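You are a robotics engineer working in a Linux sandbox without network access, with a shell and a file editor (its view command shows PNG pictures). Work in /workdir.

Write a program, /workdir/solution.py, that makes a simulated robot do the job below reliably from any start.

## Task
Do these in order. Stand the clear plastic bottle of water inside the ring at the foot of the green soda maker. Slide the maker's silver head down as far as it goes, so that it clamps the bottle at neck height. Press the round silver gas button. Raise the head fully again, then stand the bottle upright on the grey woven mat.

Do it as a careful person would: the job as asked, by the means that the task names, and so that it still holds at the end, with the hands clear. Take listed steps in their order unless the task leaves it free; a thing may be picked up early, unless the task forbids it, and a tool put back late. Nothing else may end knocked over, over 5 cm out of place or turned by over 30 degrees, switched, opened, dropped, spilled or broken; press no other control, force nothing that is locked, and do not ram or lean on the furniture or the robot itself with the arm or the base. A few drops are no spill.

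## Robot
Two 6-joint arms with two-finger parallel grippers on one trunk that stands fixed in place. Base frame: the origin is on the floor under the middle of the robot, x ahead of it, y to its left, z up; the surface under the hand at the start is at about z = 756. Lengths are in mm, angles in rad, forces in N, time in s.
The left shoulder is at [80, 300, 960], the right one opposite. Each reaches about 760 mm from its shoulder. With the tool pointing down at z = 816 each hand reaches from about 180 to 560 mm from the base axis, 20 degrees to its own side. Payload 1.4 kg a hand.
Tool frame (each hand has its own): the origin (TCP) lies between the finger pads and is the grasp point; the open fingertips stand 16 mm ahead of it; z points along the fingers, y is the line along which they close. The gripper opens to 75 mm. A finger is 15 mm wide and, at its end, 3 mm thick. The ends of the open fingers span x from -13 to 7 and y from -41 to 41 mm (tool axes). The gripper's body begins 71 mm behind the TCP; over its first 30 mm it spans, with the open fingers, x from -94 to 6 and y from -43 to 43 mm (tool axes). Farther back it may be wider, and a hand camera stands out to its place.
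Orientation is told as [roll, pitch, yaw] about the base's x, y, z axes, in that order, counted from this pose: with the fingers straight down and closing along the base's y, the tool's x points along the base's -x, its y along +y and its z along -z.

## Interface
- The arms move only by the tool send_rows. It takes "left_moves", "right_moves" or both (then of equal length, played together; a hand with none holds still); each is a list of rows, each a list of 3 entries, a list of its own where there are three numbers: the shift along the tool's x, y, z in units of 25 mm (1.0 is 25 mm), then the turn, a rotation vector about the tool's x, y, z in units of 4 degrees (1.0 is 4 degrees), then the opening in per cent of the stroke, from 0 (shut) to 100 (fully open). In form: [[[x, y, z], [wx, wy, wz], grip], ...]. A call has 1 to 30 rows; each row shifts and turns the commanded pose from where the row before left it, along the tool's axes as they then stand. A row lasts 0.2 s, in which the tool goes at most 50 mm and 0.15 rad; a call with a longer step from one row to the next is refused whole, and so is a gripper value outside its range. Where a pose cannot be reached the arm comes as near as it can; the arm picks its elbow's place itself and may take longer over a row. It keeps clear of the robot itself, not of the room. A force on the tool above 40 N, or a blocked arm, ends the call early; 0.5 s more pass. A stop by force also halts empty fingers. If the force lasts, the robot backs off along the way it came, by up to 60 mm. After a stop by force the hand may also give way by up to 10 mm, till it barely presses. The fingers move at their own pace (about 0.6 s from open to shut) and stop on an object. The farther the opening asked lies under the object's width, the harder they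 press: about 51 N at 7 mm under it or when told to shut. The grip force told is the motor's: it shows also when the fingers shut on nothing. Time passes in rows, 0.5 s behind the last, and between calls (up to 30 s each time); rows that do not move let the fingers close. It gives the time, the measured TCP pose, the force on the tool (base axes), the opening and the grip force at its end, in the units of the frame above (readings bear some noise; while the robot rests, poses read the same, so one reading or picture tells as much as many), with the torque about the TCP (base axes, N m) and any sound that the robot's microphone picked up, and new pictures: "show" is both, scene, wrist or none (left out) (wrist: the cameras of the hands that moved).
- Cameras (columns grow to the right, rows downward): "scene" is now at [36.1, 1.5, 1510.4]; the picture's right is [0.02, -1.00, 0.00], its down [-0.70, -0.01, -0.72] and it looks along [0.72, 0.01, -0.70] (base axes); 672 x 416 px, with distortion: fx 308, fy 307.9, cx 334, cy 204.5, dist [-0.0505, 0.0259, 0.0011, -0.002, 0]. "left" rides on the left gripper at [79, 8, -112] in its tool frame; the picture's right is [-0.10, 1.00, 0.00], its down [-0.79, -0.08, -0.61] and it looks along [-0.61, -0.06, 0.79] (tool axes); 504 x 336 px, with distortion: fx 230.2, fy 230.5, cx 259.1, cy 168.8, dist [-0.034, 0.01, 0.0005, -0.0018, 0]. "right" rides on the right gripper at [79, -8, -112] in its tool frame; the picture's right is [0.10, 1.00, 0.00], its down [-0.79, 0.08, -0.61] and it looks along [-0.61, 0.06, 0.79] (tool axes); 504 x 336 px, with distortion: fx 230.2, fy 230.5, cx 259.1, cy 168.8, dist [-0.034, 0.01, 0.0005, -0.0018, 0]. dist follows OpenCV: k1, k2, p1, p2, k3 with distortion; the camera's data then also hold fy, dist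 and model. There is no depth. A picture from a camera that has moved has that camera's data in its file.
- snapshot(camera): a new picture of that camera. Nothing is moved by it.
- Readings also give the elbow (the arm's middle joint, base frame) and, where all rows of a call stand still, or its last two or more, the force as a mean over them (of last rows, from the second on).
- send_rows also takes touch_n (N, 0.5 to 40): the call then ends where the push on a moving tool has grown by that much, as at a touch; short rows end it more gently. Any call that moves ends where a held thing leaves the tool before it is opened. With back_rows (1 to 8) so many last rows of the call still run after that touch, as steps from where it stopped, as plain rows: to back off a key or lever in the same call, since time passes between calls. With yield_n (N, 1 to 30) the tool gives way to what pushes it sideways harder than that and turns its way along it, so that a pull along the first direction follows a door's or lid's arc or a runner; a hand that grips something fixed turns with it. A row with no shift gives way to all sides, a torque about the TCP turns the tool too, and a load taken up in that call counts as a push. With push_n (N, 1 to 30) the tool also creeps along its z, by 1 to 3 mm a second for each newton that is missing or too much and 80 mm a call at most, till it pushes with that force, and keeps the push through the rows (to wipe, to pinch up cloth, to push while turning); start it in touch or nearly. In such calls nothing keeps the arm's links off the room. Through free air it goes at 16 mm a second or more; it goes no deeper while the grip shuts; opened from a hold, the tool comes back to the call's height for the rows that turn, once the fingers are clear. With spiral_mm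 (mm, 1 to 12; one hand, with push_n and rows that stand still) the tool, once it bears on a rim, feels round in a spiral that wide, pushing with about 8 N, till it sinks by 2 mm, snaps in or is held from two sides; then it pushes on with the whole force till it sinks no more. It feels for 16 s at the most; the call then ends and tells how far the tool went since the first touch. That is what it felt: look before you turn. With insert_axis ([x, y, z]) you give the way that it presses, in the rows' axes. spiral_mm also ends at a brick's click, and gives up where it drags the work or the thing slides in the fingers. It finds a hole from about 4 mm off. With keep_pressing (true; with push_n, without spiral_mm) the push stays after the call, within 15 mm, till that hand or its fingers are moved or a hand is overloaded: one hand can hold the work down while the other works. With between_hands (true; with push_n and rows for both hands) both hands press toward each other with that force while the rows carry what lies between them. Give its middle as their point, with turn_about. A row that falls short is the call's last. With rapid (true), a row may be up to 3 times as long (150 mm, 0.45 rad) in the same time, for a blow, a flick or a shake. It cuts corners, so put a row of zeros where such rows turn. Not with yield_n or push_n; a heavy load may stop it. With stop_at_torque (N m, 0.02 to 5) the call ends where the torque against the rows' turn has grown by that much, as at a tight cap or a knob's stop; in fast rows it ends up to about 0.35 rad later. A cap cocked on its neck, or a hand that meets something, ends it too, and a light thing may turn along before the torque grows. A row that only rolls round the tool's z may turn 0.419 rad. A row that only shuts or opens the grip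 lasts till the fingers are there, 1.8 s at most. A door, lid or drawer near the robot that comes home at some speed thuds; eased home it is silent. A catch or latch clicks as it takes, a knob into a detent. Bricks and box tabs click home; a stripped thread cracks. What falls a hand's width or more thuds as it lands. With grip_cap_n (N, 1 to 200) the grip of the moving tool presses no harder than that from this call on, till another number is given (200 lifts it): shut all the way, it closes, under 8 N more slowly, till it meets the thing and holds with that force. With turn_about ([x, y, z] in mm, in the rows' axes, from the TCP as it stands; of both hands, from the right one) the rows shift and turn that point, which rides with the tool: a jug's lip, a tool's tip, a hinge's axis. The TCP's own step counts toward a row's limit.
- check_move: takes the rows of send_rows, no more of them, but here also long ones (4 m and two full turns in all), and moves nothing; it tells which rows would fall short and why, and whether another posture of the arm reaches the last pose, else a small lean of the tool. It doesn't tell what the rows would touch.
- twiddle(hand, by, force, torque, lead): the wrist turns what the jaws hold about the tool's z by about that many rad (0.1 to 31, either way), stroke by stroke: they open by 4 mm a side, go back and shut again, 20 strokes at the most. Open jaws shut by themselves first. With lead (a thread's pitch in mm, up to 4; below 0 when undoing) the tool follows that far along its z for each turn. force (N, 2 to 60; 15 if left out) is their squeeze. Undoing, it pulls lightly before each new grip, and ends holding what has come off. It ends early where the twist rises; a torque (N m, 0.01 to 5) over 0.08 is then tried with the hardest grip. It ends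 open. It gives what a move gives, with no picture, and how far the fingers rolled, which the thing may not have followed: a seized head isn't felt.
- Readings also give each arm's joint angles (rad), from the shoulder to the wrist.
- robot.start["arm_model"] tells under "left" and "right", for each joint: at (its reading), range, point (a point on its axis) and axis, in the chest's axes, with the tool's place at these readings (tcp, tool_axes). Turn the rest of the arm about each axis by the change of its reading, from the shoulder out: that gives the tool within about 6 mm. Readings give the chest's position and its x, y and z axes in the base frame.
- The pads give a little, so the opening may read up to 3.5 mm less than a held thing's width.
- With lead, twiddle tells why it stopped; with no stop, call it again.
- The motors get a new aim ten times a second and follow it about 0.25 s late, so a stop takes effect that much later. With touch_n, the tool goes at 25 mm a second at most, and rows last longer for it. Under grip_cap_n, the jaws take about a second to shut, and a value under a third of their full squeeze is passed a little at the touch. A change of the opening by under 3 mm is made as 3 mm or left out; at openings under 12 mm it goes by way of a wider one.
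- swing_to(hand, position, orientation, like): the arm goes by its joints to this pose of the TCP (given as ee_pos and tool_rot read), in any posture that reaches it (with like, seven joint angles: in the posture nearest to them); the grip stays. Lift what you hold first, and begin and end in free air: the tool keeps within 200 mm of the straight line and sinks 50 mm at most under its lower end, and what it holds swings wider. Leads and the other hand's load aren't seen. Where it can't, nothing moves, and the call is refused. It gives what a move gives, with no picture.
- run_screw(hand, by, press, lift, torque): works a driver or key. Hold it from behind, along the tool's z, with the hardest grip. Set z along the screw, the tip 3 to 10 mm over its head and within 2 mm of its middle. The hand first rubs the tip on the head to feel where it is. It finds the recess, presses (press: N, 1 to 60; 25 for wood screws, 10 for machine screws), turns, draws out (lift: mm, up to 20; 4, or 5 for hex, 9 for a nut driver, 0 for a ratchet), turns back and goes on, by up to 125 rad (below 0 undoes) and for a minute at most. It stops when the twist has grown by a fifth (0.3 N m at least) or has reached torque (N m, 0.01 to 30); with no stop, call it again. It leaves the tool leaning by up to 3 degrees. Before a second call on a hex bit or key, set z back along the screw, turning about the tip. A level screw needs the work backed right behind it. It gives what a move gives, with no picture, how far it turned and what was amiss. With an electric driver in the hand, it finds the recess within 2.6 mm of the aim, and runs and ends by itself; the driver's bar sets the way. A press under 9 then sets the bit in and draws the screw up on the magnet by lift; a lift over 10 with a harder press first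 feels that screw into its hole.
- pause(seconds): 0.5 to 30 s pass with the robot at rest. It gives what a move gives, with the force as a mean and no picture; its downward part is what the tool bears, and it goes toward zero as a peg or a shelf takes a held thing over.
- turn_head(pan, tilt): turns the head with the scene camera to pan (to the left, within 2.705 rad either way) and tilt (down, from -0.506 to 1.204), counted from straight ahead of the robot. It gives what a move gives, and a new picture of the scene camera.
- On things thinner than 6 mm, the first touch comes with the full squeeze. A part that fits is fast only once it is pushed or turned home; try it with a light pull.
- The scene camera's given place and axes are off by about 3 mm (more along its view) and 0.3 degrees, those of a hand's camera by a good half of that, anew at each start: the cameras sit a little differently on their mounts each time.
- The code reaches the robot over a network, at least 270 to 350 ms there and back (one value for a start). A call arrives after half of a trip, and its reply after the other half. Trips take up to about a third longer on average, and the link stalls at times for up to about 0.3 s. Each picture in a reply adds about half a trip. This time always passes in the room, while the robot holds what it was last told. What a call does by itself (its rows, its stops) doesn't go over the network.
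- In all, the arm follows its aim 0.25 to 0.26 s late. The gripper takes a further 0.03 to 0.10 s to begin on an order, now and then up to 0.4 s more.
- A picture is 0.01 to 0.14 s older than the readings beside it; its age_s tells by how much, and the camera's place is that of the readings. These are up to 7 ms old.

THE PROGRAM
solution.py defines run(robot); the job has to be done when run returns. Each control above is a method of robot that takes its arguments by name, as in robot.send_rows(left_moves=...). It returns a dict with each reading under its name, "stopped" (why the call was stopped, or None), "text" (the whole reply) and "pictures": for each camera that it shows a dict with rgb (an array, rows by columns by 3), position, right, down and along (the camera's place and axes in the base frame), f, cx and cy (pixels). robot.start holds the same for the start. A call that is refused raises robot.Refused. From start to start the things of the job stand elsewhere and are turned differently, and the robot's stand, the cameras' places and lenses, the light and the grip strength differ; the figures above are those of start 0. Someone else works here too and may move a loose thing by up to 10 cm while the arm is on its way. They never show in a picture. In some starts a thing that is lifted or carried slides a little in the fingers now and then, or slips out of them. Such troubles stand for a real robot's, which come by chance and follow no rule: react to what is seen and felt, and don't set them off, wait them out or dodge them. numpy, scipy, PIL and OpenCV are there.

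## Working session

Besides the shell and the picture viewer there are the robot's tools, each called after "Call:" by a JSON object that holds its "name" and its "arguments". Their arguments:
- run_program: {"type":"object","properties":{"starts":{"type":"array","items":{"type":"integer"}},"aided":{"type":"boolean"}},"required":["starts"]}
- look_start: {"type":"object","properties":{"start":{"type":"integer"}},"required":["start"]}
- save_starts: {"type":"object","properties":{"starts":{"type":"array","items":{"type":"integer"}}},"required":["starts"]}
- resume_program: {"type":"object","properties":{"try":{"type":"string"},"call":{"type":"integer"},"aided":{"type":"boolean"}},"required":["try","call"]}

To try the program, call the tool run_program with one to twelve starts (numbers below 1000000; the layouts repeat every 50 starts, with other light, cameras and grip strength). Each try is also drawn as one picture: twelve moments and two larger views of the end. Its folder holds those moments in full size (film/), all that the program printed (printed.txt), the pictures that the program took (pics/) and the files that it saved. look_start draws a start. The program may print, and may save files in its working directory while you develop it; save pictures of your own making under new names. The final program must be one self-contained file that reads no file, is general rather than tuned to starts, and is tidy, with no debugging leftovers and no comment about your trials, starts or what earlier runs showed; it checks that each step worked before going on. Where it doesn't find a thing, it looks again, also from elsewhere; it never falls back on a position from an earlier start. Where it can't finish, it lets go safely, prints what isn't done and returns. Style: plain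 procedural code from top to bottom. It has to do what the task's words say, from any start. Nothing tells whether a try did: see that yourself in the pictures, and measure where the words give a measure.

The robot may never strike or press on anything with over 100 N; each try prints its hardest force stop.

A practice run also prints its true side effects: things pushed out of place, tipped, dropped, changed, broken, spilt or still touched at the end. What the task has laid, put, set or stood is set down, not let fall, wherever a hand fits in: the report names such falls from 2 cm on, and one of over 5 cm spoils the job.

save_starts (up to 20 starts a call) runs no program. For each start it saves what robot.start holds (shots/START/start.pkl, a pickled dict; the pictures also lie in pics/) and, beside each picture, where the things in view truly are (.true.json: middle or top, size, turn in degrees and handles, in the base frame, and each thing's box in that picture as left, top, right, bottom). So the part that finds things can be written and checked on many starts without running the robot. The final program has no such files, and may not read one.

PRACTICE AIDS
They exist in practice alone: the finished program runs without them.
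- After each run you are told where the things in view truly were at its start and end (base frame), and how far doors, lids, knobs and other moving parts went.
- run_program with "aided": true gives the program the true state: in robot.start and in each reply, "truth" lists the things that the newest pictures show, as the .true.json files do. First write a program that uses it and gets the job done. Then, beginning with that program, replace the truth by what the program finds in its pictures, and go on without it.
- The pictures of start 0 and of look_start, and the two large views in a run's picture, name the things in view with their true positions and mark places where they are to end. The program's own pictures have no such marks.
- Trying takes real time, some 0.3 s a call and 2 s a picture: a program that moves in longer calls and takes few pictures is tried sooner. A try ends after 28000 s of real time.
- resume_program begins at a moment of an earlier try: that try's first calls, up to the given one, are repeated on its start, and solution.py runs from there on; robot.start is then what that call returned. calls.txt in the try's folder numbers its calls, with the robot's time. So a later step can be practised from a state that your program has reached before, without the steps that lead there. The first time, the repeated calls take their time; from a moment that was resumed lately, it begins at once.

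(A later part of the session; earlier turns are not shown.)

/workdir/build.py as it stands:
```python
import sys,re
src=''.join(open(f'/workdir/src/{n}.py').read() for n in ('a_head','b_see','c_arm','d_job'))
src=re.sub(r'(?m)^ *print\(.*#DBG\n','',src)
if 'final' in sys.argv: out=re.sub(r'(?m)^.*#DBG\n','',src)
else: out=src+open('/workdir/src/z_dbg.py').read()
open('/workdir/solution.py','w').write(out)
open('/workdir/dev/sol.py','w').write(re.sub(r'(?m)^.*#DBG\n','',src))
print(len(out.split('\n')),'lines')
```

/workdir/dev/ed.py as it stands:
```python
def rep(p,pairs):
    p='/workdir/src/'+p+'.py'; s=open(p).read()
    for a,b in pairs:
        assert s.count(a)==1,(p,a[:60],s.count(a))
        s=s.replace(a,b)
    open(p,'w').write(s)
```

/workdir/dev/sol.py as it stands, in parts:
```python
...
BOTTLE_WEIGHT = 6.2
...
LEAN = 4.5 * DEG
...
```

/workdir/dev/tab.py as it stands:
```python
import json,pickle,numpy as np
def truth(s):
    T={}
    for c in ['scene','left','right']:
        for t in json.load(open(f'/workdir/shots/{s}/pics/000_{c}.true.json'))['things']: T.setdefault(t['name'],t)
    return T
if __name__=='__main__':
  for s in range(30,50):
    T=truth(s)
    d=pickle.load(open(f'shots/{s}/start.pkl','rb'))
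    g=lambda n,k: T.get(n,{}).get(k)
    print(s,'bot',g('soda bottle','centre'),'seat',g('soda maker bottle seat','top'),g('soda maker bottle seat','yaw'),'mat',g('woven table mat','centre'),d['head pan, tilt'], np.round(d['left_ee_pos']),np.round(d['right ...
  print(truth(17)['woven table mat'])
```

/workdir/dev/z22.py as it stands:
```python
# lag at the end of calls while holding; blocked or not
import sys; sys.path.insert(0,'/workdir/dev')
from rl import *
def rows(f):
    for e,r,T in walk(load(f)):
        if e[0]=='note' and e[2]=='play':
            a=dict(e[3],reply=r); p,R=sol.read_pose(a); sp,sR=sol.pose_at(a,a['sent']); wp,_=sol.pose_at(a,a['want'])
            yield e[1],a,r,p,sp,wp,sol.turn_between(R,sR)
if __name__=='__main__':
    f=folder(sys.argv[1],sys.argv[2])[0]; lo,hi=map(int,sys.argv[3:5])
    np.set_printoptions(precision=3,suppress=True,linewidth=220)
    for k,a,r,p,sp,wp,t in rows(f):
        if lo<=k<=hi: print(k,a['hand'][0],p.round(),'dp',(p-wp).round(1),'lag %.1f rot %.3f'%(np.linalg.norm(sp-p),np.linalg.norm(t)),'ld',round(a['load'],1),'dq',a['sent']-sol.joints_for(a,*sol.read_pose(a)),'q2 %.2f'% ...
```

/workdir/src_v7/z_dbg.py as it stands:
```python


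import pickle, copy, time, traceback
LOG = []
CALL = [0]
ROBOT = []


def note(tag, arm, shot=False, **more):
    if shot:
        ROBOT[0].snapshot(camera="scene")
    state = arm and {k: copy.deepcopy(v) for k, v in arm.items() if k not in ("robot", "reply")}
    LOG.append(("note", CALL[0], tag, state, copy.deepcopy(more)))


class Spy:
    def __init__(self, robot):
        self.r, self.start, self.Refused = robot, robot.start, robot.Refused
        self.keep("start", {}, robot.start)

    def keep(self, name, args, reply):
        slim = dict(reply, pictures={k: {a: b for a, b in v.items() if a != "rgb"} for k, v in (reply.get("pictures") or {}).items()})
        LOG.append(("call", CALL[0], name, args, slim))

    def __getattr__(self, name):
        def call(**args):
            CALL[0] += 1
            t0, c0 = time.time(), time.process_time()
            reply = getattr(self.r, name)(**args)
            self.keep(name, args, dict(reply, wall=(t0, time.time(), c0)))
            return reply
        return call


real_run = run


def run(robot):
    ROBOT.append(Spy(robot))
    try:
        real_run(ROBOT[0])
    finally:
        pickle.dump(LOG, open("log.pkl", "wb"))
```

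```bash
cd /workdir/dev; cat > /tmp/e1.py <<'E'
from ed import rep
rep('d_job',[("dip / 2 - LEAN, 0, BOTTLE_WEIGHT","dip / 2 - LEAN, 110, BOTTLE_WEIGHT")])
E
PYTHONPATH=. python /tmp/e1.py; cd ..; python build.py; cd dev; awk 'length>120' sol.py; python mock.py 0 1 3 8 9 11 17 42 45 & SH='dict(left=[0]*6,right=[35,-3,-46,-1,8.5,2])' python mock.py 29 0 1 3 4 8 9 > /tmp/m2.txt; wait; echo; cat /tmp/m2.txt
```

```text
1300 lines
0 [512. -70.] 130c 41p 265s R1.6 T40 R0.0/60/12 R0.0/45/12 R2.9/55/-1 H1/-55/35 L1.8 T-80 in153 
1 [ 512. -120.] 130c 41p 264s R1.0 T45 R0.0/60/12 R0.0/45/12 R2.1/55/-1 H1/-55/35 L2.8 T-90 in162 
3 [562. -20.] 130c 41p 264s R1.4 T45 R0.0/60/12 R1.6/35/6 R4.9/60/-5 H1/-55/35 L1.3 T-75 in160 press:-lag=-73 
8 [512. -20.] 130c 41p 265s R3.0 T40 R0.0/60/12 R0.0/45/12 R3.7/65/-3 H1/-55/35 L1.6 T-70 in162 raise:col=17 
9 [562. -70.] 130c 41p 266s R1.8 T35 R0.0/60/12 R0.8/35/10 R4.1/60/-5 H1/-55/35 L2.3 T-80 in155 
11 [ 562. -120.] 130c 41p 265s R1.0 T40 R0.0/60/12 R0.4/35/12 R3.6/55/-3 H1/-55/35 L2.9 T-85 in160 
17 [412. 313.] 129c 41p 263s L6.0 T0 L0.0/-15/12 L0.0/0/12 L2.0/-10/5 H1/80/35 L8.1 T-10 in113 bottl:q=0 bottl:-dip=-17 bottl:head=5 bottl:q=0 bottl:-dip=-10 
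42 [512. -20.] 130c 41p 266s R3.6 T40 R0.0/60/12 R0.0/45/12 R3.7/65/-3 H1/-55/35 L1.6 T-70 in162 bottl:q=-1 bottl:-dip=-2 raise:col=17 
45 [ 512. -120.] 130c 41p 266s R4.2 T35 R0.0/60/12 R0.0/45/12 R2.1/55/-1 H1/-55/35 L2.8 T-90 in162 surve:bot=2 bottl:q=-3 bottl:-dip=-3 

29 [ 562. -120.] 135c 42p 281s L7.5 T-10 R0.0/60/12 R0.0/45/12 R3.1/60/-1 H1/-55/35 L2.9 T-85 in160 
0 [512. -70.] 132c 42p 268s R14.5 T45 R0.0/60/12 R0.0/45/12 R2.2/60/1 H1/-55/35 L1.8 T-80 in153 bottl:q=2 bottl:-true=-87 lower:q=3 
1 [ 512. -120.] 140c 44p 284s R16.0 T50 R0.0/60/12 R0.0/60/12 R0.0/45/12 R1.7/55/3 H1/-55/35 L2.8 T-90 in162 bottl:q=-139 bottl:-dip=-17 bottl:-true=-82 lower:q=-2 lower:-dip=-2 Trouble, trying to slide the head down: the arm can't fold that far

3 [562. -20.] 132c 42p 267s R17.6 T50 R0.0/60/12 R0.2/40/12 R4.3/65/-3 H1/-55/35 L1.3 T-75 in160 bottl:-true=-93 raise:col=17 
4 [ 512. -120.] 132c 42p 266s R15.5 T45 R0.0/60/12 R0.0/45/12 R1.7/55/3 H1/-55/35 L2.8 T-90 in162 bottl:q=-20 bottl:-dip=-3 bottl:-true=-89 
8 [512. -20.] 133c 42p 275s L4.1 T-15 L0.0/-60/12 L0.2/-40/12 L4.5/-65/-3 H1/55/35 L1.6 T-70 in162 bottl:-dip=-24 raise:col=17 
9 [562. -70.] 132c 42p 269s R15.4 T45 R0.0/60/12 R0.0/45/12 R3.4/65/-3 H1/-55/35 L2.3 T-80 in155 bottl:q=-4 bottl:-dip=-4 bottl:-true=-89 lower:q=4 raise:col=17 
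```

Call:
{"name": "run_program", "arguments": {"starts": [129,79,123,130,37,38,39,41,44,46,47,49]}}

```text
start 129: the program ran to its end; ended at 420 s after 214 calls; force stops 0; side effects: none; picture: runs/031_start129/film.png
truly, at the start (base frame, mm): soda bottle middle [431.0, -144.0, 869.0], turned -60.0 degrees; soda maker bottle seat top [562.0, -120.0, 777.0], turned -90.0 degrees; soda maker head middle [575.0, -120.0, 1084.0], slid to 0.8 (shut 0.0, open 58.0); soda maker gas button middle [680.0, -120.0, 1151.0], slid to -0.0 (shut 0.0, open 3.0); woven table mat middle [555.0, 210.0, 758.0], its own corners [[715.0, 452.0, 758.0], [384.0, 438.0, 760.0], [401.0, -23.0, 758.0], [732.0, -9.0, 759.0]], 100% lying open; soda maker middle [615.0, -120.0, 952.0], turned -90.0 degrees
truly, at the end (base frame, mm): soda bottle middle [537.0, 223.0, 870.0], turned -80.0 degrees; soda maker bottle seat top [562.0, -120.0, 777.0], turned -90.0 degrees; soda maker head middle [575.0, -120.0, 1084.0], slid to 0.2 (shut 0.0, open 58.0); soda maker gas button middle [680.0, -120.0, 1151.0], slid to -0.0 (shut 0.0, open 3.0); woven table mat middle [555.0, 210.0, 758.0], its own corners [[715.0, 452.0, 758.0], [384.0, 438.0, 760.0], [401.0, -23.0, 758.0], [732.0, -9.0, 759.0]], 100% lying open
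truly, parts that move: soda maker head slides from 0 (shut) to 58 (open) mm: 0.8 at the start, 0 to 58 on the way, 0.2 at the end; soda maker gas button slides from 0 (shut) to 3 (open) mm: -0 at the start, -0 to 3 on the way, -0 at the end
Trouble, trying to stand the bottle in the ring: the arm is blocked
Done: the water is fizzed and the bottle stands on the mat.

start 79: the program ran to its end; ended at 387 s after 173 calls; force stops 0; side effects: none; picture: runs/031_start79/film.png
truly, at the start (base frame, mm): soda bottle middle [431.0, -144.0, 869.0], turned -60.0 degrees; soda maker bottle seat top [562.0, -120.0, 777.0], turned -90.0 degrees; soda maker head middle [575.0, -120.0, 1084.0], slid to 0.8 (shut 0.0, open 58.0); soda maker gas button middle [680.0, -120.0, 1151.0], slid to -0.0 (shut 0.0, open 3.0); woven table mat middle [555.0, 210.0, 758.0], its own corners [[715.0, 452.0, 758.0], [384.0, 438.0, 760.0], [401.0, -23.0, 758.0], [732.0, -9.0, 759.0]], 100% lying open; soda maker middle [615.0, -120.0, 952.0], turned -90.0 degrees
truly, at the end (base frame, mm): soda bottle middle [550.0, 209.0, 870.0], turned -169.0 degrees; soda maker bottle seat top [572.0, -139.0, 777.0], turned -82.0 degrees; soda maker head middle [585.0, -137.0, 1084.0], slid to 0.2 (shut 0.0, open 58.0); soda maker gas button middle [689.0, -122.0, 1151.0], slid to -0.0 (shut 0.0, open 3.0); woven table mat middle [555.0, 210.0, 758.0], its own corners [[715.0, 452.0, 758.0], [384.0, 438.0, 760.0], [401.0, -23.0, 758.0], [732.0, -9.0, 759.0]], 100% lying open
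truly, parts that move: soda maker head slides from 0 (shut) to 58 (open) mm: 0.8 at the start, 0 to 58 on the way, 0.2 at the end; soda maker gas button slides from 0 (shut) to 3 (open) mm: -0 at the start, -0 to 3 on the way, -0 at the end
Done: the water is fizzed and the bottle stands on the mat.

start 123: the program ran to its end; ended at 381 s after 198 calls; force stops 0; side effects: none; picture: runs/031_start123/film.png
truly, at the start (base frame, mm): soda bottle middle [490.0, -291.0, 869.0], turned -7.0 degrees; soda maker bottle seat top [562.0, -70.0, 777.0], turned -90.0 degrees; soda maker head middle [575.0, -70.0, 1084.0], slid to 0.8 (shut 0.0, open 58.0); soda maker gas button middle [680.0, -70.0, 1151.0], slid to -0.0 (shut 0.0, open 3.0); woven table mat middle [555.0, 260.0, 758.0], its own corners [[715.0, 502.0, 758.0], [384.0, 488.0, 760.0], [401.0, 27.0, 758.0], [732.0, 41.0, 759.0]], 100% lying open; soda maker middle [615.0, -70.0, 952.0], turned -90.0 degrees
truly, at the end (base frame, mm): soda bottle middle [549.0, 238.0, 870.0], turned 65.0 degrees; soda maker bottle seat top [561.0, -70.0, 777.0], turned -90.0 degrees; soda maker head middle [574.0, -69.0, 1084.0], slid to 0.1 (shut 0.0, open 58.0); soda maker gas button middle [679.0, -70.0, 1151.0], slid to -0.0 (shut 0.0, open 3.0); woven table mat middle [555.0, 260.0, 758.0], its own corners [[715.0, 502.0, 758.0], [384.0, 488.0, 760.0], [401.0, 27.0, 758.0], [732.0, 41.0, 759.0]], 100% lying open
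truly, parts that move: soda maker head slides from 0 (shut) to 58 (open) mm: 0.8 at the start, -0 to 58 on the way, 0.1 at the end; soda maker gas button slides from 0 (shut) to 3 (open) mm: -0 at the start, -0 to 3 on the way, -0 at the end
Trouble, trying to stand the bottle on the mat: the bottle has left the fingers
Done: the water is fizzed and the bottle stands on the mat.

start 130: the program ran to its end; ended at 326 s after 163 calls; force stops 0; side effects: none; picture: runs/031_start130/film.png
truly, at the start (base frame, mm): soda bottle middle [511.0, -218.0, 869.0], turned 107.0 degrees; soda maker bottle seat top [562.0, -70.0, 777.0], turned -90.0 degrees; soda maker head middle [575.0, -70.0, 1084.0], slid to 0.8 (shut 0.0, open 58.0); soda maker gas button middle [680.0, -70.0, 1151.0], slid to -0.0 (shut 0.0, open 3.0); woven table mat middle [555.0, 260.0, 758.0], its own corners [[715.0, 502.0, 758.0], [384.0, 488.0, 760.0], [401.0, 27.0, 758.0], [732.0, 41.0, 759.0]], 100% lying open; soda maker middle [615.0, -70.0, 952.0], turned -90.0 degrees
truly, at the end (base frame, mm): soda bottle middle [562.0, 252.0, 870.0], turned 168.0 degrees; soda maker bottle seat top [562.0, -70.0, 777.0], turned -90.0 degrees; soda maker head middle [575.0, -70.0, 1084.0], slid to 0.2 (shut 0.0, open 58.0); soda maker gas button middle [680.0, -70.0, 1151.0], slid to -0.0 (shut 0.0, open 3.0); woven table mat middle [555.0, 260.0, 758.0], its own corners [[715.0, 502.0, 758.0], [384.0, 488.0, 760.0], [401.0, 27.0, 758.0], [732.0, 41.0, 759.0]], 100% lying open
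truly, parts that move: soda maker head slides from 0 (shut) to 58 (open) mm: 0.8 at the start, 0 to 58 on the way, 0.2 at the end; soda maker gas button slides from 0 (shut) to 3 (open) mm: -0 at the start, -0 to 3 on the way, -0 at the end
Done: the water is fizzed and the bottle stands on the mat.

start 37: the program ran to its end; ended at 306 s after 159 calls; force stops 0; side effects: none; picture: runs/031_start37/film.png
truly, at the start (base frame, mm): soda bottle middle [498.0, -225.0, 869.0], turned -180.0 degrees; soda maker bottle seat top [512.0, -20.0, 777.0], turned -90.0 degrees; soda maker head middle [525.0, -20.0, 1084.0], slid to 0.8 (shut 0.0, open 58.0); soda maker gas button middle [630.0, -20.0, 1151.0], slid to -0.0 (shut 0.0, open 3.0); woven table mat middle [505.0, 310.0, 758.0], its own corners [[665.0, 552.0, 758.0], [334.0, 538.0, 760.0], [351.0, 77.0, 758.0], [682.0, 91.0, 759.0]], 100% lying open; soda maker middle [565.0, -20.0, 952.0], turned -90.0 degrees
truly, at the end (base frame, mm): soda bottle middle [495.0, 299.0, 870.0], turned -118.0 degrees; soda maker bottle seat top [512.0, -20.0, 777.0], turned -90.0 degrees; soda maker head middle [525.0, -20.0, 1084.0], slid to 0.2 (shut 0.0, open 58.0); soda maker gas button middle [630.0, -20.0, 1151.0], slid to -0.0 (shut 0.0, open 3.0); woven table mat middle [505.0, 310.0, 758.0], its own corners [[665.0, 552.0, 758.0], [334.0, 538.0, 760.0], [351.0, 77.0, 758.0], [682.0, 91.0, 759.0]], 100% lying open
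truly, parts that move: soda maker head slides from 0 (shut) to 58 (open) mm: 0.8 at the start, 0 to 58 on the way, 0.2 at the end; soda maker gas button slides from 0 (shut) to 3 (open) mm: -0 at the start, -0 to 3 on the way, -0 at the end
Done: the water is fizzed and the bottle stands on the mat.

start 38: the program ran to its end; ended at 337 s after 169 calls; force stops 0; side effects: none; picture: runs/031_start38/film.png
truly, at the start (base frame, mm): soda bottle middle [442.0, -316.0, 869.0], turned -37.0 degrees; soda maker bottle seat top [562.0, -70.0, 777.0], turned -90.0 degrees; soda maker head middle [575.0, -70.0, 1084.0], slid to 0.8 (shut 0.0, open 58.0); soda maker gas button middle [680.0, -70.0, 1151.0], slid to -0.0 (shut 0.0, open 3.0); woven table mat middle [555.0, 260.0, 758.0], its own corners [[715.0, 502.0, 758.0], [384.0, 488.0, 760.0], [401.0, 27.0, 758.0], [732.0, 41.0, 759.0]], 100% lying open
truly, at the end (base frame, mm): soda bottle middle [581.0, 217.0, 870.0], turned 38.0 degrees; soda maker bottle seat top [562.0, -70.0, 777.0], turned -90.0 degrees; soda maker head middle [575.0, -70.0, 1084.0], slid to 0.1 (shut 0.0, open 58.0); soda maker gas button middle [680.0, -70.0, 1151.0], slid to -0.0 (shut 0.0, open 3.0); woven table mat middle [555.0, 260.0, 758.0], its own corners [[715.0, 502.0, 758.0], [384.0, 488.0, 760.0], [401.0, 27.0, 758.0], [732.0, 41.0, 759.0]], 100% lying open
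truly, parts that move: soda maker head slides from 0 (shut) to 58 (open) mm: 0.8 at the start, 0 to 58 on the way, 0.1 at the end; soda maker gas button slides from 0 (shut) to 3 (open) mm: -0 at the start, -0 to 3 on the way, -0 at the end
Done: the water is fizzed and the bottle stands on the mat.

start 39: the program ran to its end; ended at 394 s after 196 calls; force stops 0; side effects: none; picture: runs/031_start39/film.png
truly, at the start (base frame, mm): soda bottle middle [430.0, -170.0, 869.0], turned -78.0 degrees; soda maker bottle seat top [562.0, -120.0, 777.0], turned -90.0 degrees; soda maker head middle [575.0, -120.0, 1084.0], slid to 0.8 (shut 0.0, open 58.0); soda maker gas button middle [680.0, -120.0, 1151.0], slid to -0.0 (shut 0.0, open 3.0); woven table mat middle [555.0, 210.0, 758.0], its own corners [[715.0, 452.0, 758.0], [384.0, 438.0, 760.0], [401.0, -23.0, 758.0], [732.0, -9.0, 759.0]], 100% lying open; soda maker middle [615.0, -120.0, 952.0], turned -90.0 degrees
truly, at the end (base frame, mm): soda bottle middle [534.0, 195.0, 870.0], turned -15.0 degrees; soda maker bottle seat top [562.0, -120.0, 777.0], turned -90.0 degrees; soda maker head middle [575.0, -120.0, 1084.0], slid to 0.2 (shut 0.0, open 58.0); soda maker gas button middle [680.0, -120.0, 1151.0], slid to -0.0 (shut 0.0, open 3.0); woven table mat middle [555.0, 210.0, 758.0], its own corners [[715.0, 452.0, 758.0], [384.0, 438.0, 760.0], [401.0, -23.0, 758.0], [732.0, -9.0, 759.0]], 100% lying open
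truly, parts that move: soda maker head slides from 0 (shut) to 58 (open) mm: 0.8 at the start, 0 to 58 on the way, 0.2 at the end; soda maker gas button slides from 0 (shut) to 3 (open) mm: -0 at the start, -0 to 3 on the way, -0 at the end
Trouble, trying to stand the bottle in the ring: the bottle has left the fingers
Done: the water is fizzed and the bottle stands on the mat.

start 41: the program ran to its end; ended at 318 s after 156 calls; force stops 0; side effects: none; picture: runs/031_start41/film.png
truly, at the start (base frame, mm): soda bottle middle [455.0, -296.0, 869.0], turned -101.0 degrees; soda maker bottle seat top [512.0, -120.0, 777.0], turned -90.0 degrees; soda maker head middle [525.0, -120.0, 1084.0], slid to 0.8 (shut 0.0, open 58.0); soda maker gas button middle [630.0, -120.0, 1151.0], slid to -0.0 (shut 0.0, open 3.0); woven table mat middle [505.0, 210.0, 758.0], its own corners [[665.0, 452.0, 758.0], [334.0, 438.0, 760.0], [351.0, -23.0, 758.0], [682.0, -9.0, 759.0]], 100% lying open; soda maker middle [565.0, -120.0, 952.0], turned -90.0 degrees
truly, at the end (base frame, mm): soda bottle middle [499.0, 223.0, 870.0], turned -40.0 degrees; soda maker bottle seat top [512.0, -120.0, 777.0], turned -90.0 degrees; soda maker head middle [525.0, -120.0, 1084.0], slid to 0.2 (shut 0.0, open 58.0); soda maker gas button middle [630.0, -120.0, 1151.0], slid to -0.0 (shut 0.0, open 3.0); woven table mat middle [505.0, 210.0, 758.0], its own corners [[665.0, 452.0, 758.0], [334.0, 438.0, 760.0], [351.0, -23.0, 758.0], [682.0, -9.0, 759.0]], 100% lying open
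truly, parts that move: soda maker head slides from 0 (shut) to 58 (open) mm: 0.8 at the start, 0 to 58 on the way, 0.2 at the end; soda maker gas button slides from 0 (shut) to 3 (open) mm: -0 at the start, -0 to 3 on the way, -0 at the end
Done: the water is fizzed and the bottle stands on the mat.

start 44: the program ran to its end; ended at 298 s after 152 calls; force stops 0; side effects: none; picture: runs/031_start44/film.png
truly, at the start (base frame, mm): soda bottle middle [435.0, -272.0, 869.0], turned -74.0 degrees; soda maker bottle seat top [512.0, -70.0, 777.0], turned -90.0 degrees; soda maker head middle [525.0, -70.0, 1084.0], slid to 0.8 (shut 0.0, open 58.0); soda maker gas button middle [630.0, -70.0, 1151.0], slid to -0.0 (shut 0.0, open 3.0); woven table mat middle [505.0, 260.0, 758.0], its own corners [[665.0, 502.0, 758.0], [334.0, 488.0, 760.0], [351.0, 27.0, 758.0], [682.0, 41.0, 759.0]], 100% lying open; soda maker middle [565.0, -70.0, 952.0], turned -90.0 degrees
truly, at the end (base frame, mm): soda bottle middle [514.0, 266.0, 870.0], turned -8.0 degrees; soda maker bottle seat top [512.0, -70.0, 777.0], turned -90.0 degrees; soda maker head middle [525.0, -70.0, 1084.0], slid to 0.2 (shut 0.0, open 58.0); soda maker gas button middle [630.0, -70.0, 1151.0], slid to -0.0 (shut 0.0, open 3.0); woven table mat middle [505.0, 260.0, 758.0], its own corners [[665.0, 502.0, 758.0], [334.0, 488.0, 760.0], [351.0, 27.0, 758.0], [682.0, 41.0, 759.0]], 100% lying open
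truly, parts that move: soda maker head slides from 0 (shut) to 58 (open) mm: 0.8 at the start, 0 to 58 on the way, 0.2 at the end; soda maker gas button slides from 0 (shut) to 3 (open) mm: -0 at the start, -0 to 3 on the way, -0 at the end
Done: the water is fizzed and the bottle stands on the mat.

start 46: the program ran to its end; ended at 359 s after 178 calls; force stops 0; side effects: none; picture: runs/031_start46/film.png
truly, at the start (base frame, mm): soda bottle middle [423.0, -247.0, 869.0], turned 36.0 degrees; soda maker bottle seat top [512.0, -70.0, 777.0], turned -90.0 degrees; soda maker head middle [525.0, -70.0, 1084.0], slid to 0.8 (shut 0.0, open 58.0); soda maker gas button middle [630.0, -70.0, 1151.0], slid to -0.0 (shut 0.0, open 3.0); woven table mat middle [505.0, 260.0, 758.0], its own corners [[665.0, 502.0, 758.0], [334.0, 488.0, 760.0], [351.0, 27.0, 758.0], [682.0, 41.0, 759.0]], 100% lying open; soda maker middle [565.0, -70.0, 952.0], turned -90.0 degrees
truly, at the end (base frame, mm): soda bottle middle [533.0, 235.0, 870.0], turned 102.0 degrees; soda maker bottle seat top [512.0, -70.0, 777.0], turned -90.0 degrees; soda maker head middle [525.0, -70.0, 1084.0], slid to 0.2 (shut 0.0, open 58.0); soda maker gas button middle [630.0, -70.0, 1151.0], slid to -0.0 (shut 0.0, open 3.0); woven table mat middle [505.0, 260.0, 758.0], its own corners [[665.0, 502.0, 758.0], [334.0, 488.0, 760.0], [351.0, 27.0, 758.0], [682.0, 41.0, 759.0]], 100% lying open
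truly, parts that move: soda maker head slides from 0 (shut) to 58 (open) mm: 0.8 at the start, 0 to 58 on the way, 0.2 at the end; soda maker gas button slides from 0 (shut) to 3 (open) mm: -0 at the start, -0 to 2.9 on the way, -0 at the end
Trouble, trying to stand the bottle in the ring: stopped in row 6 (right hand): the held thing left the tool; the commanded pose is now the measured one
Done: the water is fizzed and the bottle stands on the mat.

start 47: the program ran to its end; ended at 303 s after 158 calls; force stops 0; side effects: none; picture: runs/031_start47/film.png
truly, at the start (base frame, mm): soda bottle middle [434.0, -193.0, 869.0], turned 175.0 degrees; soda maker bottle seat top [562.0, -70.0, 777.0], turned -90.0 degrees; soda maker head middle [575.0, -70.0, 1084.0], slid to 0.8 (shut 0.0, open 58.0); soda maker gas button middle [680.0, -70.0, 1151.0], slid to -0.0 (shut 0.0, open 3.0); woven table mat middle [555.0, 260.0, 758.0], its own corners [[715.0, 502.0, 758.0], [384.0, 488.0, 760.0], [401.0, 27.0, 758.0], [732.0, 41.0, 759.0]], 100% lying open; soda maker middle [615.0, -70.0, 952.0], turned -90.0 degrees
truly, at the end (base frame, mm): soda bottle middle [538.0, 267.0, 870.0], turned -127.0 degrees; soda maker bottle seat top [562.0, -71.0, 777.0], turned -90.0 degrees; soda maker head middle [575.0, -70.0, 1084.0], slid to 0.1 (shut 0.0, open 58.0); soda maker gas button middle [680.0, -70.0, 1151.0], slid to -0.0 (shut 0.0, open 3.0); woven table mat middle [555.0, 260.0, 758.0], its own corners [[715.0, 502.0, 758.0], [384.0, 488.0, 760.0], [401.0, 27.0, 758.0], [732.0, 41.0, 759.0]], 100% lying open
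truly, parts that move: soda maker head slides from 0 (shut) to 58 (open) mm: 0.8 at the start, 0 to 58 on the way, 0.1 at the end; soda maker gas button slides from 0 (shut) to 3 (open) mm: -0 at the start, -0 to 3 on the way, -0 at the end
Done: the water is fizzed and the bottle stands on the mat.

start 49: the program ran to its end; ended at 299 s after 150 calls; force stops 0; side effects: none; picture: runs/031_start49/film.png
truly, at the start (base frame, mm): soda bottle middle [482.0, -274.0, 869.0], turned -24.0 degrees; soda maker bottle seat top [512.0, -120.0, 777.0], turned -90.0 degrees; soda maker head middle [525.0, -120.0, 1084.0], slid to 0.8 (shut 0.0, open 58.0); soda maker gas button middle [630.0, -120.0, 1151.0], slid to -0.0 (shut 0.0, open 3.0); woven table mat middle [505.0, 210.0, 758.0], its own corners [[665.0, 452.0, 758.0], [334.0, 438.0, 760.0], [351.0, -23.0, 758.0], [682.0, -9.0, 759.0]], 100% lying open; soda maker middle [565.0, -120.0, 952.0], turned -90.0 degrees
truly, at the end (base frame, mm): soda bottle middle [479.0, 213.0, 870.0], turned 28.0 degrees; soda maker bottle seat top [512.0, -120.0, 777.0], turned -90.0 degrees; soda maker head middle [525.0, -120.0, 1084.0], slid to 0.2 (shut 0.0, open 58.0); soda maker gas button middle [630.0, -120.0, 1151.0], slid to -0.0 (shut 0.0, open 3.0); woven table mat middle [505.0, 210.0, 758.0], its own corners [[665.0, 452.0, 758.0], [334.0, 438.0, 760.0], [351.0, -23.0, 758.0], [682.0, -9.0, 759.0]], 100% lying open
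truly, parts that move: soda maker head slides from 0 (shut) to 58 (open) mm: 0.8 at the start, 0 to 58 on the way, 0.2 at the end; soda maker gas button slides from 0 (shut) to 3 (open) mm: -0 at the start, -0 to 3 on the way, -0 at the end
Done: the water is fizzed and the bottle stands on the mat.
```

```bash
cd /workdir; python dev/rl.py 031 79 step,plan,sight,maker,push,eye,seated,trouble,pressed,forked,taken | cut -c1-260
```

```text
0 0s step name=find the soda maker and the bottle
8 16s eye shift=[ 7.  -3.1 -7.2]
9 18s step name=stand the bottle in the ring
10 20s maker maker=[ 569.3 -120.2]/0.9/0 score=0.46 drop=1.17
11 22s plan R [ 329. -577. 1303.] cost=1.20 rest=[]
14 28s sight R [ 500. -216. 1089.] sh [ 22.  -1. -37.] tn [0.3 9.1 1.1] score=0.44 bscore=0 ok=True
16 32s sight R [ 484. -216. 1115.] sh [ 27.  -3. -42.] tn [0.2 9.3 1.5] score=0.47 bscore=0 ok=True
16 32s plan L [ 328.  577. 1302.] cost=8.16 rest=[]
21 43s sight L [ 481.  -20. 1117.] sh [ 6.  8. -9.] tn [ 3.6 -0.9 -0.8] score=0.49 bscore=0 ok=True
21 43s plan L [ 481.  -20. 1117.] cost=8.60 rest=[]
26 54s sight L [ 368. -140.  968.] sh [10.  2. -9.] tn [ 5.5 -1.   0.8] score=0.31 bscore=0.43 ok=True
29 59s sight L [ 413. -140.  968.] sh [ 10.   2. -10.] tn [ 5.1 -0.8  0.9] score=0.31 bscore=0.39 ok=True
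32 64s taken L [ 435. -143.  968.]
37 72s maker maker=[ 569.7 -119.4]/0.4/0 score=0.47 drop=1.73
57 112s maker maker=[ 569.5 -119.8]/0.4/0 score=0.53 drop=1.25
58 112s seated foot=[ 569.2 -123.4  776.5] axis=ax[0.5 0.1] score=0.55 maker=[ 569.5 -119.8]/0.4/0
59 112s sight L [550.  16. 986.] sh [19.  4. -8.] tn [ 0.9 -0.4 -1.4] score=0.48 bscore=0 ok=True
59 112s step name=slide the head down
60 116s maker maker=[ 569.8 -119.7]/0.4/0 score=0.53 drop=1.04
60 116s plan R [ 357. -580. 1261.] cost=0.00 rest=[np.float64(60.0), np.float64(12.0)]
67 136s push R [ 577. -119. 1113.] force=12 gone=2.59 clicked=False stop=None hp=[]
68 140s push R [ 577. -119. 1113.] force=15 gone=2.59 clicked=False stop=None hp=[]
69 143s push R [ 576. -118. 1114.] force=18 gone=2.39 clicked=False stop=None hp=[]
70 147s push R [ 577. -119. 1112.] force=21 gone=3.69 clicked=False stop=None hp=[]
71 151s push R [ 579. -120. 1077.] force=24 gone=38.69 clicked=True stop=None hp=[]
74 156s maker maker=[ 570.3 -120. ]/0.6/58 score=0.52 drop=56.99
74 156s step name=press the gas button
75 159s maker maker=[ 570.1 -119.8]/0.5/58 score=0.52 drop=56.75
75 159s plan R [ 527. -215. 1145.] cost=0.00 rest=[np.float64(45.0), np.float64(12.0)]
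84 176s pressed R [ 673. -119. 1162.] clicked=False stop=None
85 179s push R [ 671. -125. 1163.] force=15 gone=0.09 clicked=False stop=None hp=[]
86 182s push R [ 670. -125. 1163.] force=18 gone=0.09 clicked=False stop=None hp=[]
87 186s push R [ 670. -125. 1164.] force=21 gone=-0.11 clicked=False stop=None hp=[]
88 190s push R [ 670. -124. 1163.] force=24 gone=0.39 clicked=False stop=None hp=[]
89 192s push R [ 672. -119. 1167.] force=27 gone=-3.11 clicked=True stop=stopped in row 9 (right hand): the arm was blocked (hand on something outside); the comman hp=[]
91 198s step name=raise the head
92 200s maker maker=[ 579.2 -135.2]/7.4/58 score=0.44 drop=56.76
92 200s plan R [ 534. -272. 1178.] cost=3.50 rest=[np.float64(57.0), np.float64(-3.0), array([ 615., -157., 1026.])]
92 200s plan L [ 348.  582. 1294.] cost=0.00 rest=[np.float64(-47.60981771730931), 35.0]
98 215s sight L [517.  16. 982.] sh [  8.   5. -12.] tn [ 2.8 -0.5 -0.5] score=0.46 bscore=0 ok=True
105 232s sight R [ 568. -247. 1044.] sh [ 40.  -3. -26.] tn [1.2 8.4 0.5] score=0.48 bscore=0 ok=True
107 235s sight R [ 556. -247. 1025.] sh [ 40.  -2. -25.] tn [1.3 8.7 0.9] score=0.47 bscore=0 ok=True
109 237s sight R [ 578. -215. 1025.] sh [ 39.  -6. -27.] tn [0.9 8.6 0.4] score=0.46 bscore=0 ok=True
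111 241s forked R [ 614. -157. 1029.]
113 247s push R [ 616. -158. 1049.] force=18 gone=7.88 clicked=False stop=None hp=[array([613.5, -76.4, 786.5])]
114 251s push R [ 617. -158. 1050.] force=21 gone=9.18 clicked=False stop=None hp=[array([612.6, -76.7, 785.7])]
115 255s push R [ 617. -159. 1050.] force=24 gone=9.08 clicked=False stop=None hp=[array([613. , -76.1, 785.7])]
116 259s push R [ 617. -158. 1051.] force=27 gone=9.38 clicked=False stop=None hp=[array([612.5, -76.1, 785.8])]
117 263s push R [ 617. -158. 1053.] force=30 gone=11.48 clicked=False stop=None hp=[array([611.8, -76.3, 786.2])]
118 268s push R [ 614. -159. 1064.] force=33 gone=22.88 clicked=False stop=None hp=[array([612. , -76. , 786.3])]
119 273s push R [ 612. -159. 1089.] force=36 gone=47.88 clicked=True stop=None hp=[array([611.9, -76.6, 786.1])]
127 292s maker maker=[ 579.9 -137.7]/8.4/0 score=0.49 drop=0.12
127 292s step name=stand the bottle on the mat
132 304s maker maker=[ 579.9 -137.5]/8.3/0 score=0.49 drop=-0.25
133 306s plan L [ 338.  584. 1289.] cost=12.23 rest=[]
138 320s sight L [ 467. -153.  990.] sh [  7.   1. -11.] tn [ 5.3 -0.3  0.5] score=0.35 bscore=0 ok=True
141 324s sight L [ 557. -141.  990.] sh [  8.   2. -12.] tn [5.3 0.  0.4] score=0.33 bscore=0.52 ok=True
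145 330s taken L [ 579. -142.  989.]
```

```bash
cd /workdir; python dev/rl.py 031 129 step,plan,sight,eye,seated,trouble,taken,gate 0 120 | cut -c1-200; python dev/z22.py 031 129 24 62 | cut -c1-200
```

```text
0 0s step name=find the soda maker and the bottle
8 16s eye shift=[ 5.  -2.  -4.8]
9 17s step name=stand the bottle in the ring
11 22s plan R [ 329. -578. 1305.] cost=1.20 rest=[]
14 28s sight R [ 502. -219. 1091.] sh [ 24.  -1. -36.] tn [0.7 9.4 1.4] score=0.43 bscore=0 ok=True
16 31s sight R [ 484. -219. 1117.] sh [ 30.  -2. -41.] tn [0.3 9.4 1.5] score=0.48 bscore=0 ok=True
16 31s plan R [ 484. -219. 1117.] cost=8.94 rest=[]
21 39s sight R [ 404. -215.  970.] sh [ 33.  -6. -37.] tn [0.4 8.1 1.9] score=0.35 bscore=0.42 ok=True
24 43s sight R [ 425. -166.  966.] sh [ 34.  -5. -39.] tn [-0.8  8.5  1.6] score=0.28 bscore=0.40 ok=True
27 47s taken R [ 435. -148.  968.]
33 61s trouble text=the arm is blocked
43 77s step name=stand the bottle in the ring
45 81s plan L [ 329.  577. 1301.] cost=7.96 rest=[]
48 88s sight L [ 472.  -23. 1108.] sh [  1.   5. -12.] tn [ 3.9 -0.7 -0.8] score=0.49 bscore=0 ok=True
48 88s plan L [ 472.  -23. 1108.] cost=8.56 rest=[]
53 98s sight L [ 359. -139.  965.] sh [11.  0. -9.] tn [ 5.2 -0.9  0.8] score=0.37 bscore=0.56 ok=True
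56 102s sight L [ 397. -142.  964.] sh [10. -1. -9.] tn [ 5.2 -0.   0.7] score=0.33 bscore=0.48 ok=True
61 110s taken L [ 422. -147.  966.]
67 119s gate L [ 421. -147.  983.] gate=[542.5  15.8 776.5] azimuth=-79.36
96 171s seated foot=[ 567.8 -123.   776.5] axis=ax[0.3 0.4] score=0.50 maker=[ 568.  -122.3]/0.8/0
97 171s sight L [540.  14. 978.] sh [13.  0. -8.] tn [1.6 0.  0.3] score=0.52 bscore=0 ok=True
97 171s step name=slide the head down
98 175s plan R [ 363. -581. 1265.] cost=0.00 rest=[np.float64(61.0), np.float64(12.0)]
104 188s sight R [ 473. -219. 1123.] sh [ 30.  -8. -44.] tn [-0.2  8.4  2.8] score=0.47 bscore=0 ok=True
104 188s plan R [ 473. -219. 1123.] cost=0.00 rest=[np.float64(61.0), np.float64(12.0)]
115 216s step name=press the gas button
116 218s plan R [ 524. -217. 1143.] cost=0.00 rest=[np.float64(46.0), np.float64(12.0)]
25 r [ 402. -145. 1006.] dp [ 1.  -0.6 -0.1] lag 2.4 rot 0.006 ld 0.0 dq [ 0.004  0.009 -0.007 -0.011 -0.002  0.01 ] q2 2.69 
26 r [ 402. -143. 1007.] dp [1.  1.2 0.7] lag 1.6 rot 0.004 ld 0.0 dq [-0.001  0.004 -0.005 -0.001 -0.002  0.004] q2 2.69 
28 r [ 402. -146. 1009.] dp [  1.5  -2.4 -13.5] lag 48.0 rot 0.204 ld 6.2 dq [ 0.003 -0.037 -0.035 -0.132  0.019  0.002] q2 2.64 stopped in row 10 (right hand): the arm was blocke
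30 r [ 403. -148. 1008.] dp [  1.8  -3.4 -14.4] lag 53.2 rot 0.217 ld 6.8 dq [-0.    -0.044 -0.045 -0.131  0.027  0.005] q2 2.63 stopped in row 10 (right hand): the arm was blocke
32 r [ 402. -146. 1008.] dp [  0.8  -2.2 -14.8] lag 57.2 rot 0.241 ld 7.4 dq [ 0.002 -0.043 -0.043 -0.157  0.022  0.005] q2 2.63 stopped in row 11 (right hand): the arm was blocke
34 r [ 388. -148. 1007.] dp [-1.   0.6  0.9] lag 2.4 rot 0.003 ld 0.0 dq [-0.004  0.002  0.009 -0.014  0.001  0.003] q2 2.76 
35 r [ 388. -148. 1007.] dp [-1.1  0.5  0.8] lag 2.2 rot 0.002 ld 0.0 dq [-0.005  0.003  0.008 -0.013  0.004  0.003] q2 2.76 
36 r [ 388. -148. 1007.] dp [-1.   0.8  0.8] lag 0.3 rot 0.002 ld 0.0 dq [-0.    -0.002  0.001  0.001 -0.002 -0.   ] q2 2.75 
37 r [ 388. -148. 1007.] dp [-0.   0.5  0. ] lag 0.5 rot 0.002 ld 0.0 dq [-0.001 -0.001  0.001  0.    -0.001 -0.   ] q2 2.75 
38 r [ 367. -182. 1006.] dp [-0.9  1.5 -1. ] lag 2.8 rot 0.013 ld 0.0 dq [-0.01  -0.     0.008 -0.028  0.011  0.008] q2 2.83 
40 r [ 367. -182. 1006.] dp [-0.2  0.7 -0.5] lag 0.9 rot 0.004 ld 0.0 dq [-0.005  0.003 -0.003 -0.003  0.007  0.006] q2 2.82 
41 r [ 366. -183. 1155.] dp [-1.1  0.5  0.9] lag 4.3 rot 0.014 ld 0.0 dq [-0.003 -0.002 -0.004 -0.013  0.005  0.007] q2 2.36 
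42 r [ 440. -343. 1302.] dp [  72.1 -160.2  148.3] lag 3.0 rot 0.012 ld 0.0 dq [ 0.01   0.015 -0.024  0.015 -0.018  0.005] q2 1.60 
46 l [ 471.  -28. 1120.] dp [-4.4  2.9 -1.5] lag 5.4 rot 0.007 ld 0.0 dq [ 0.001  0.019 -0.027  0.008 -0.003  0.007] q2 1.76 
47 l [ 471.  -28. 1119.] dp [-4.3  3.1 -1.7] lag 5.5 rot 0.007 ld 0.0 dq [ 0.     0.019 -0.028  0.009 -0.002  0.007] q2 1.76 
49 l [ 471.  -28. 1124.] dp [-4.1  2.9 -3.1] lag 10.5 rot 0.019 ld 0.0 dq [ 0.     0.009 -0.033  0.006 -0.002  0.005] q2 1.73 
50 l [ 350. -139. 1123.] dp [-0.9  2.  -3.3] lag 5.5 rot 0.017 ld 0.0 dq [-0.004  0.02  -0.017 -0.042  0.004  0.03 ] q2 1.68 
52 l [ 347. -139.  975.] dp [-3.9  2.7 -4.6] lag 3.3 rot 0.013 ld 0.0 dq [ 0.003  0.018 -0.012 -0.018 -0.002  0.022] q2 1.94 
55 l [ 387. -141.  973.] dp [-1.3  2.8 -3.7] lag 5.4 rot 0.011 ld 0.0 dq [ 0.004  0.013 -0.023  0.001 -0.01   0.014] q2 1.88 
57 l [ 409. -146.  974.] dp [-1.6  1.4 -2.3] lag 4.5 rot 0.016 ld 0.0 dq [ 0.005  0.014 -0.017 -0.014 -0.012  0.023] q2 1.82 
58 l [ 410. -147.  974.] dp [-1.1  0.3 -2.6] lag 6.1 rot 0.014 ld 0.0 dq [ 0.006  0.011 -0.02  -0.013 -0.01   0.02 ] q2 1.81 
59 l [ 411. -147.  976.] dp [ 0.   0.2 -1.1] lag 6.9 rot 0.015 ld 0.0 dq [ 0.005  0.008 -0.02  -0.013 -0.009  0.021] q2 1.81 
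60 l [ 411. -147.  976.] dp [ 0.2  0.3 -1.1] lag 6.8 rot 0.016 ld 0.0 dq [ 0.005  0.007 -0.018 -0.014 -0.011  0.022] q2 1.81 
62 l [ 411. -146.  984.] dp [ 0.4  1.1 -8.1] lag 56.8 rot 0.175 ld 6.2 dq [ 0.001 -0.047 -0.034 -0.109 -0.011  0.019] q2 1.79 
```

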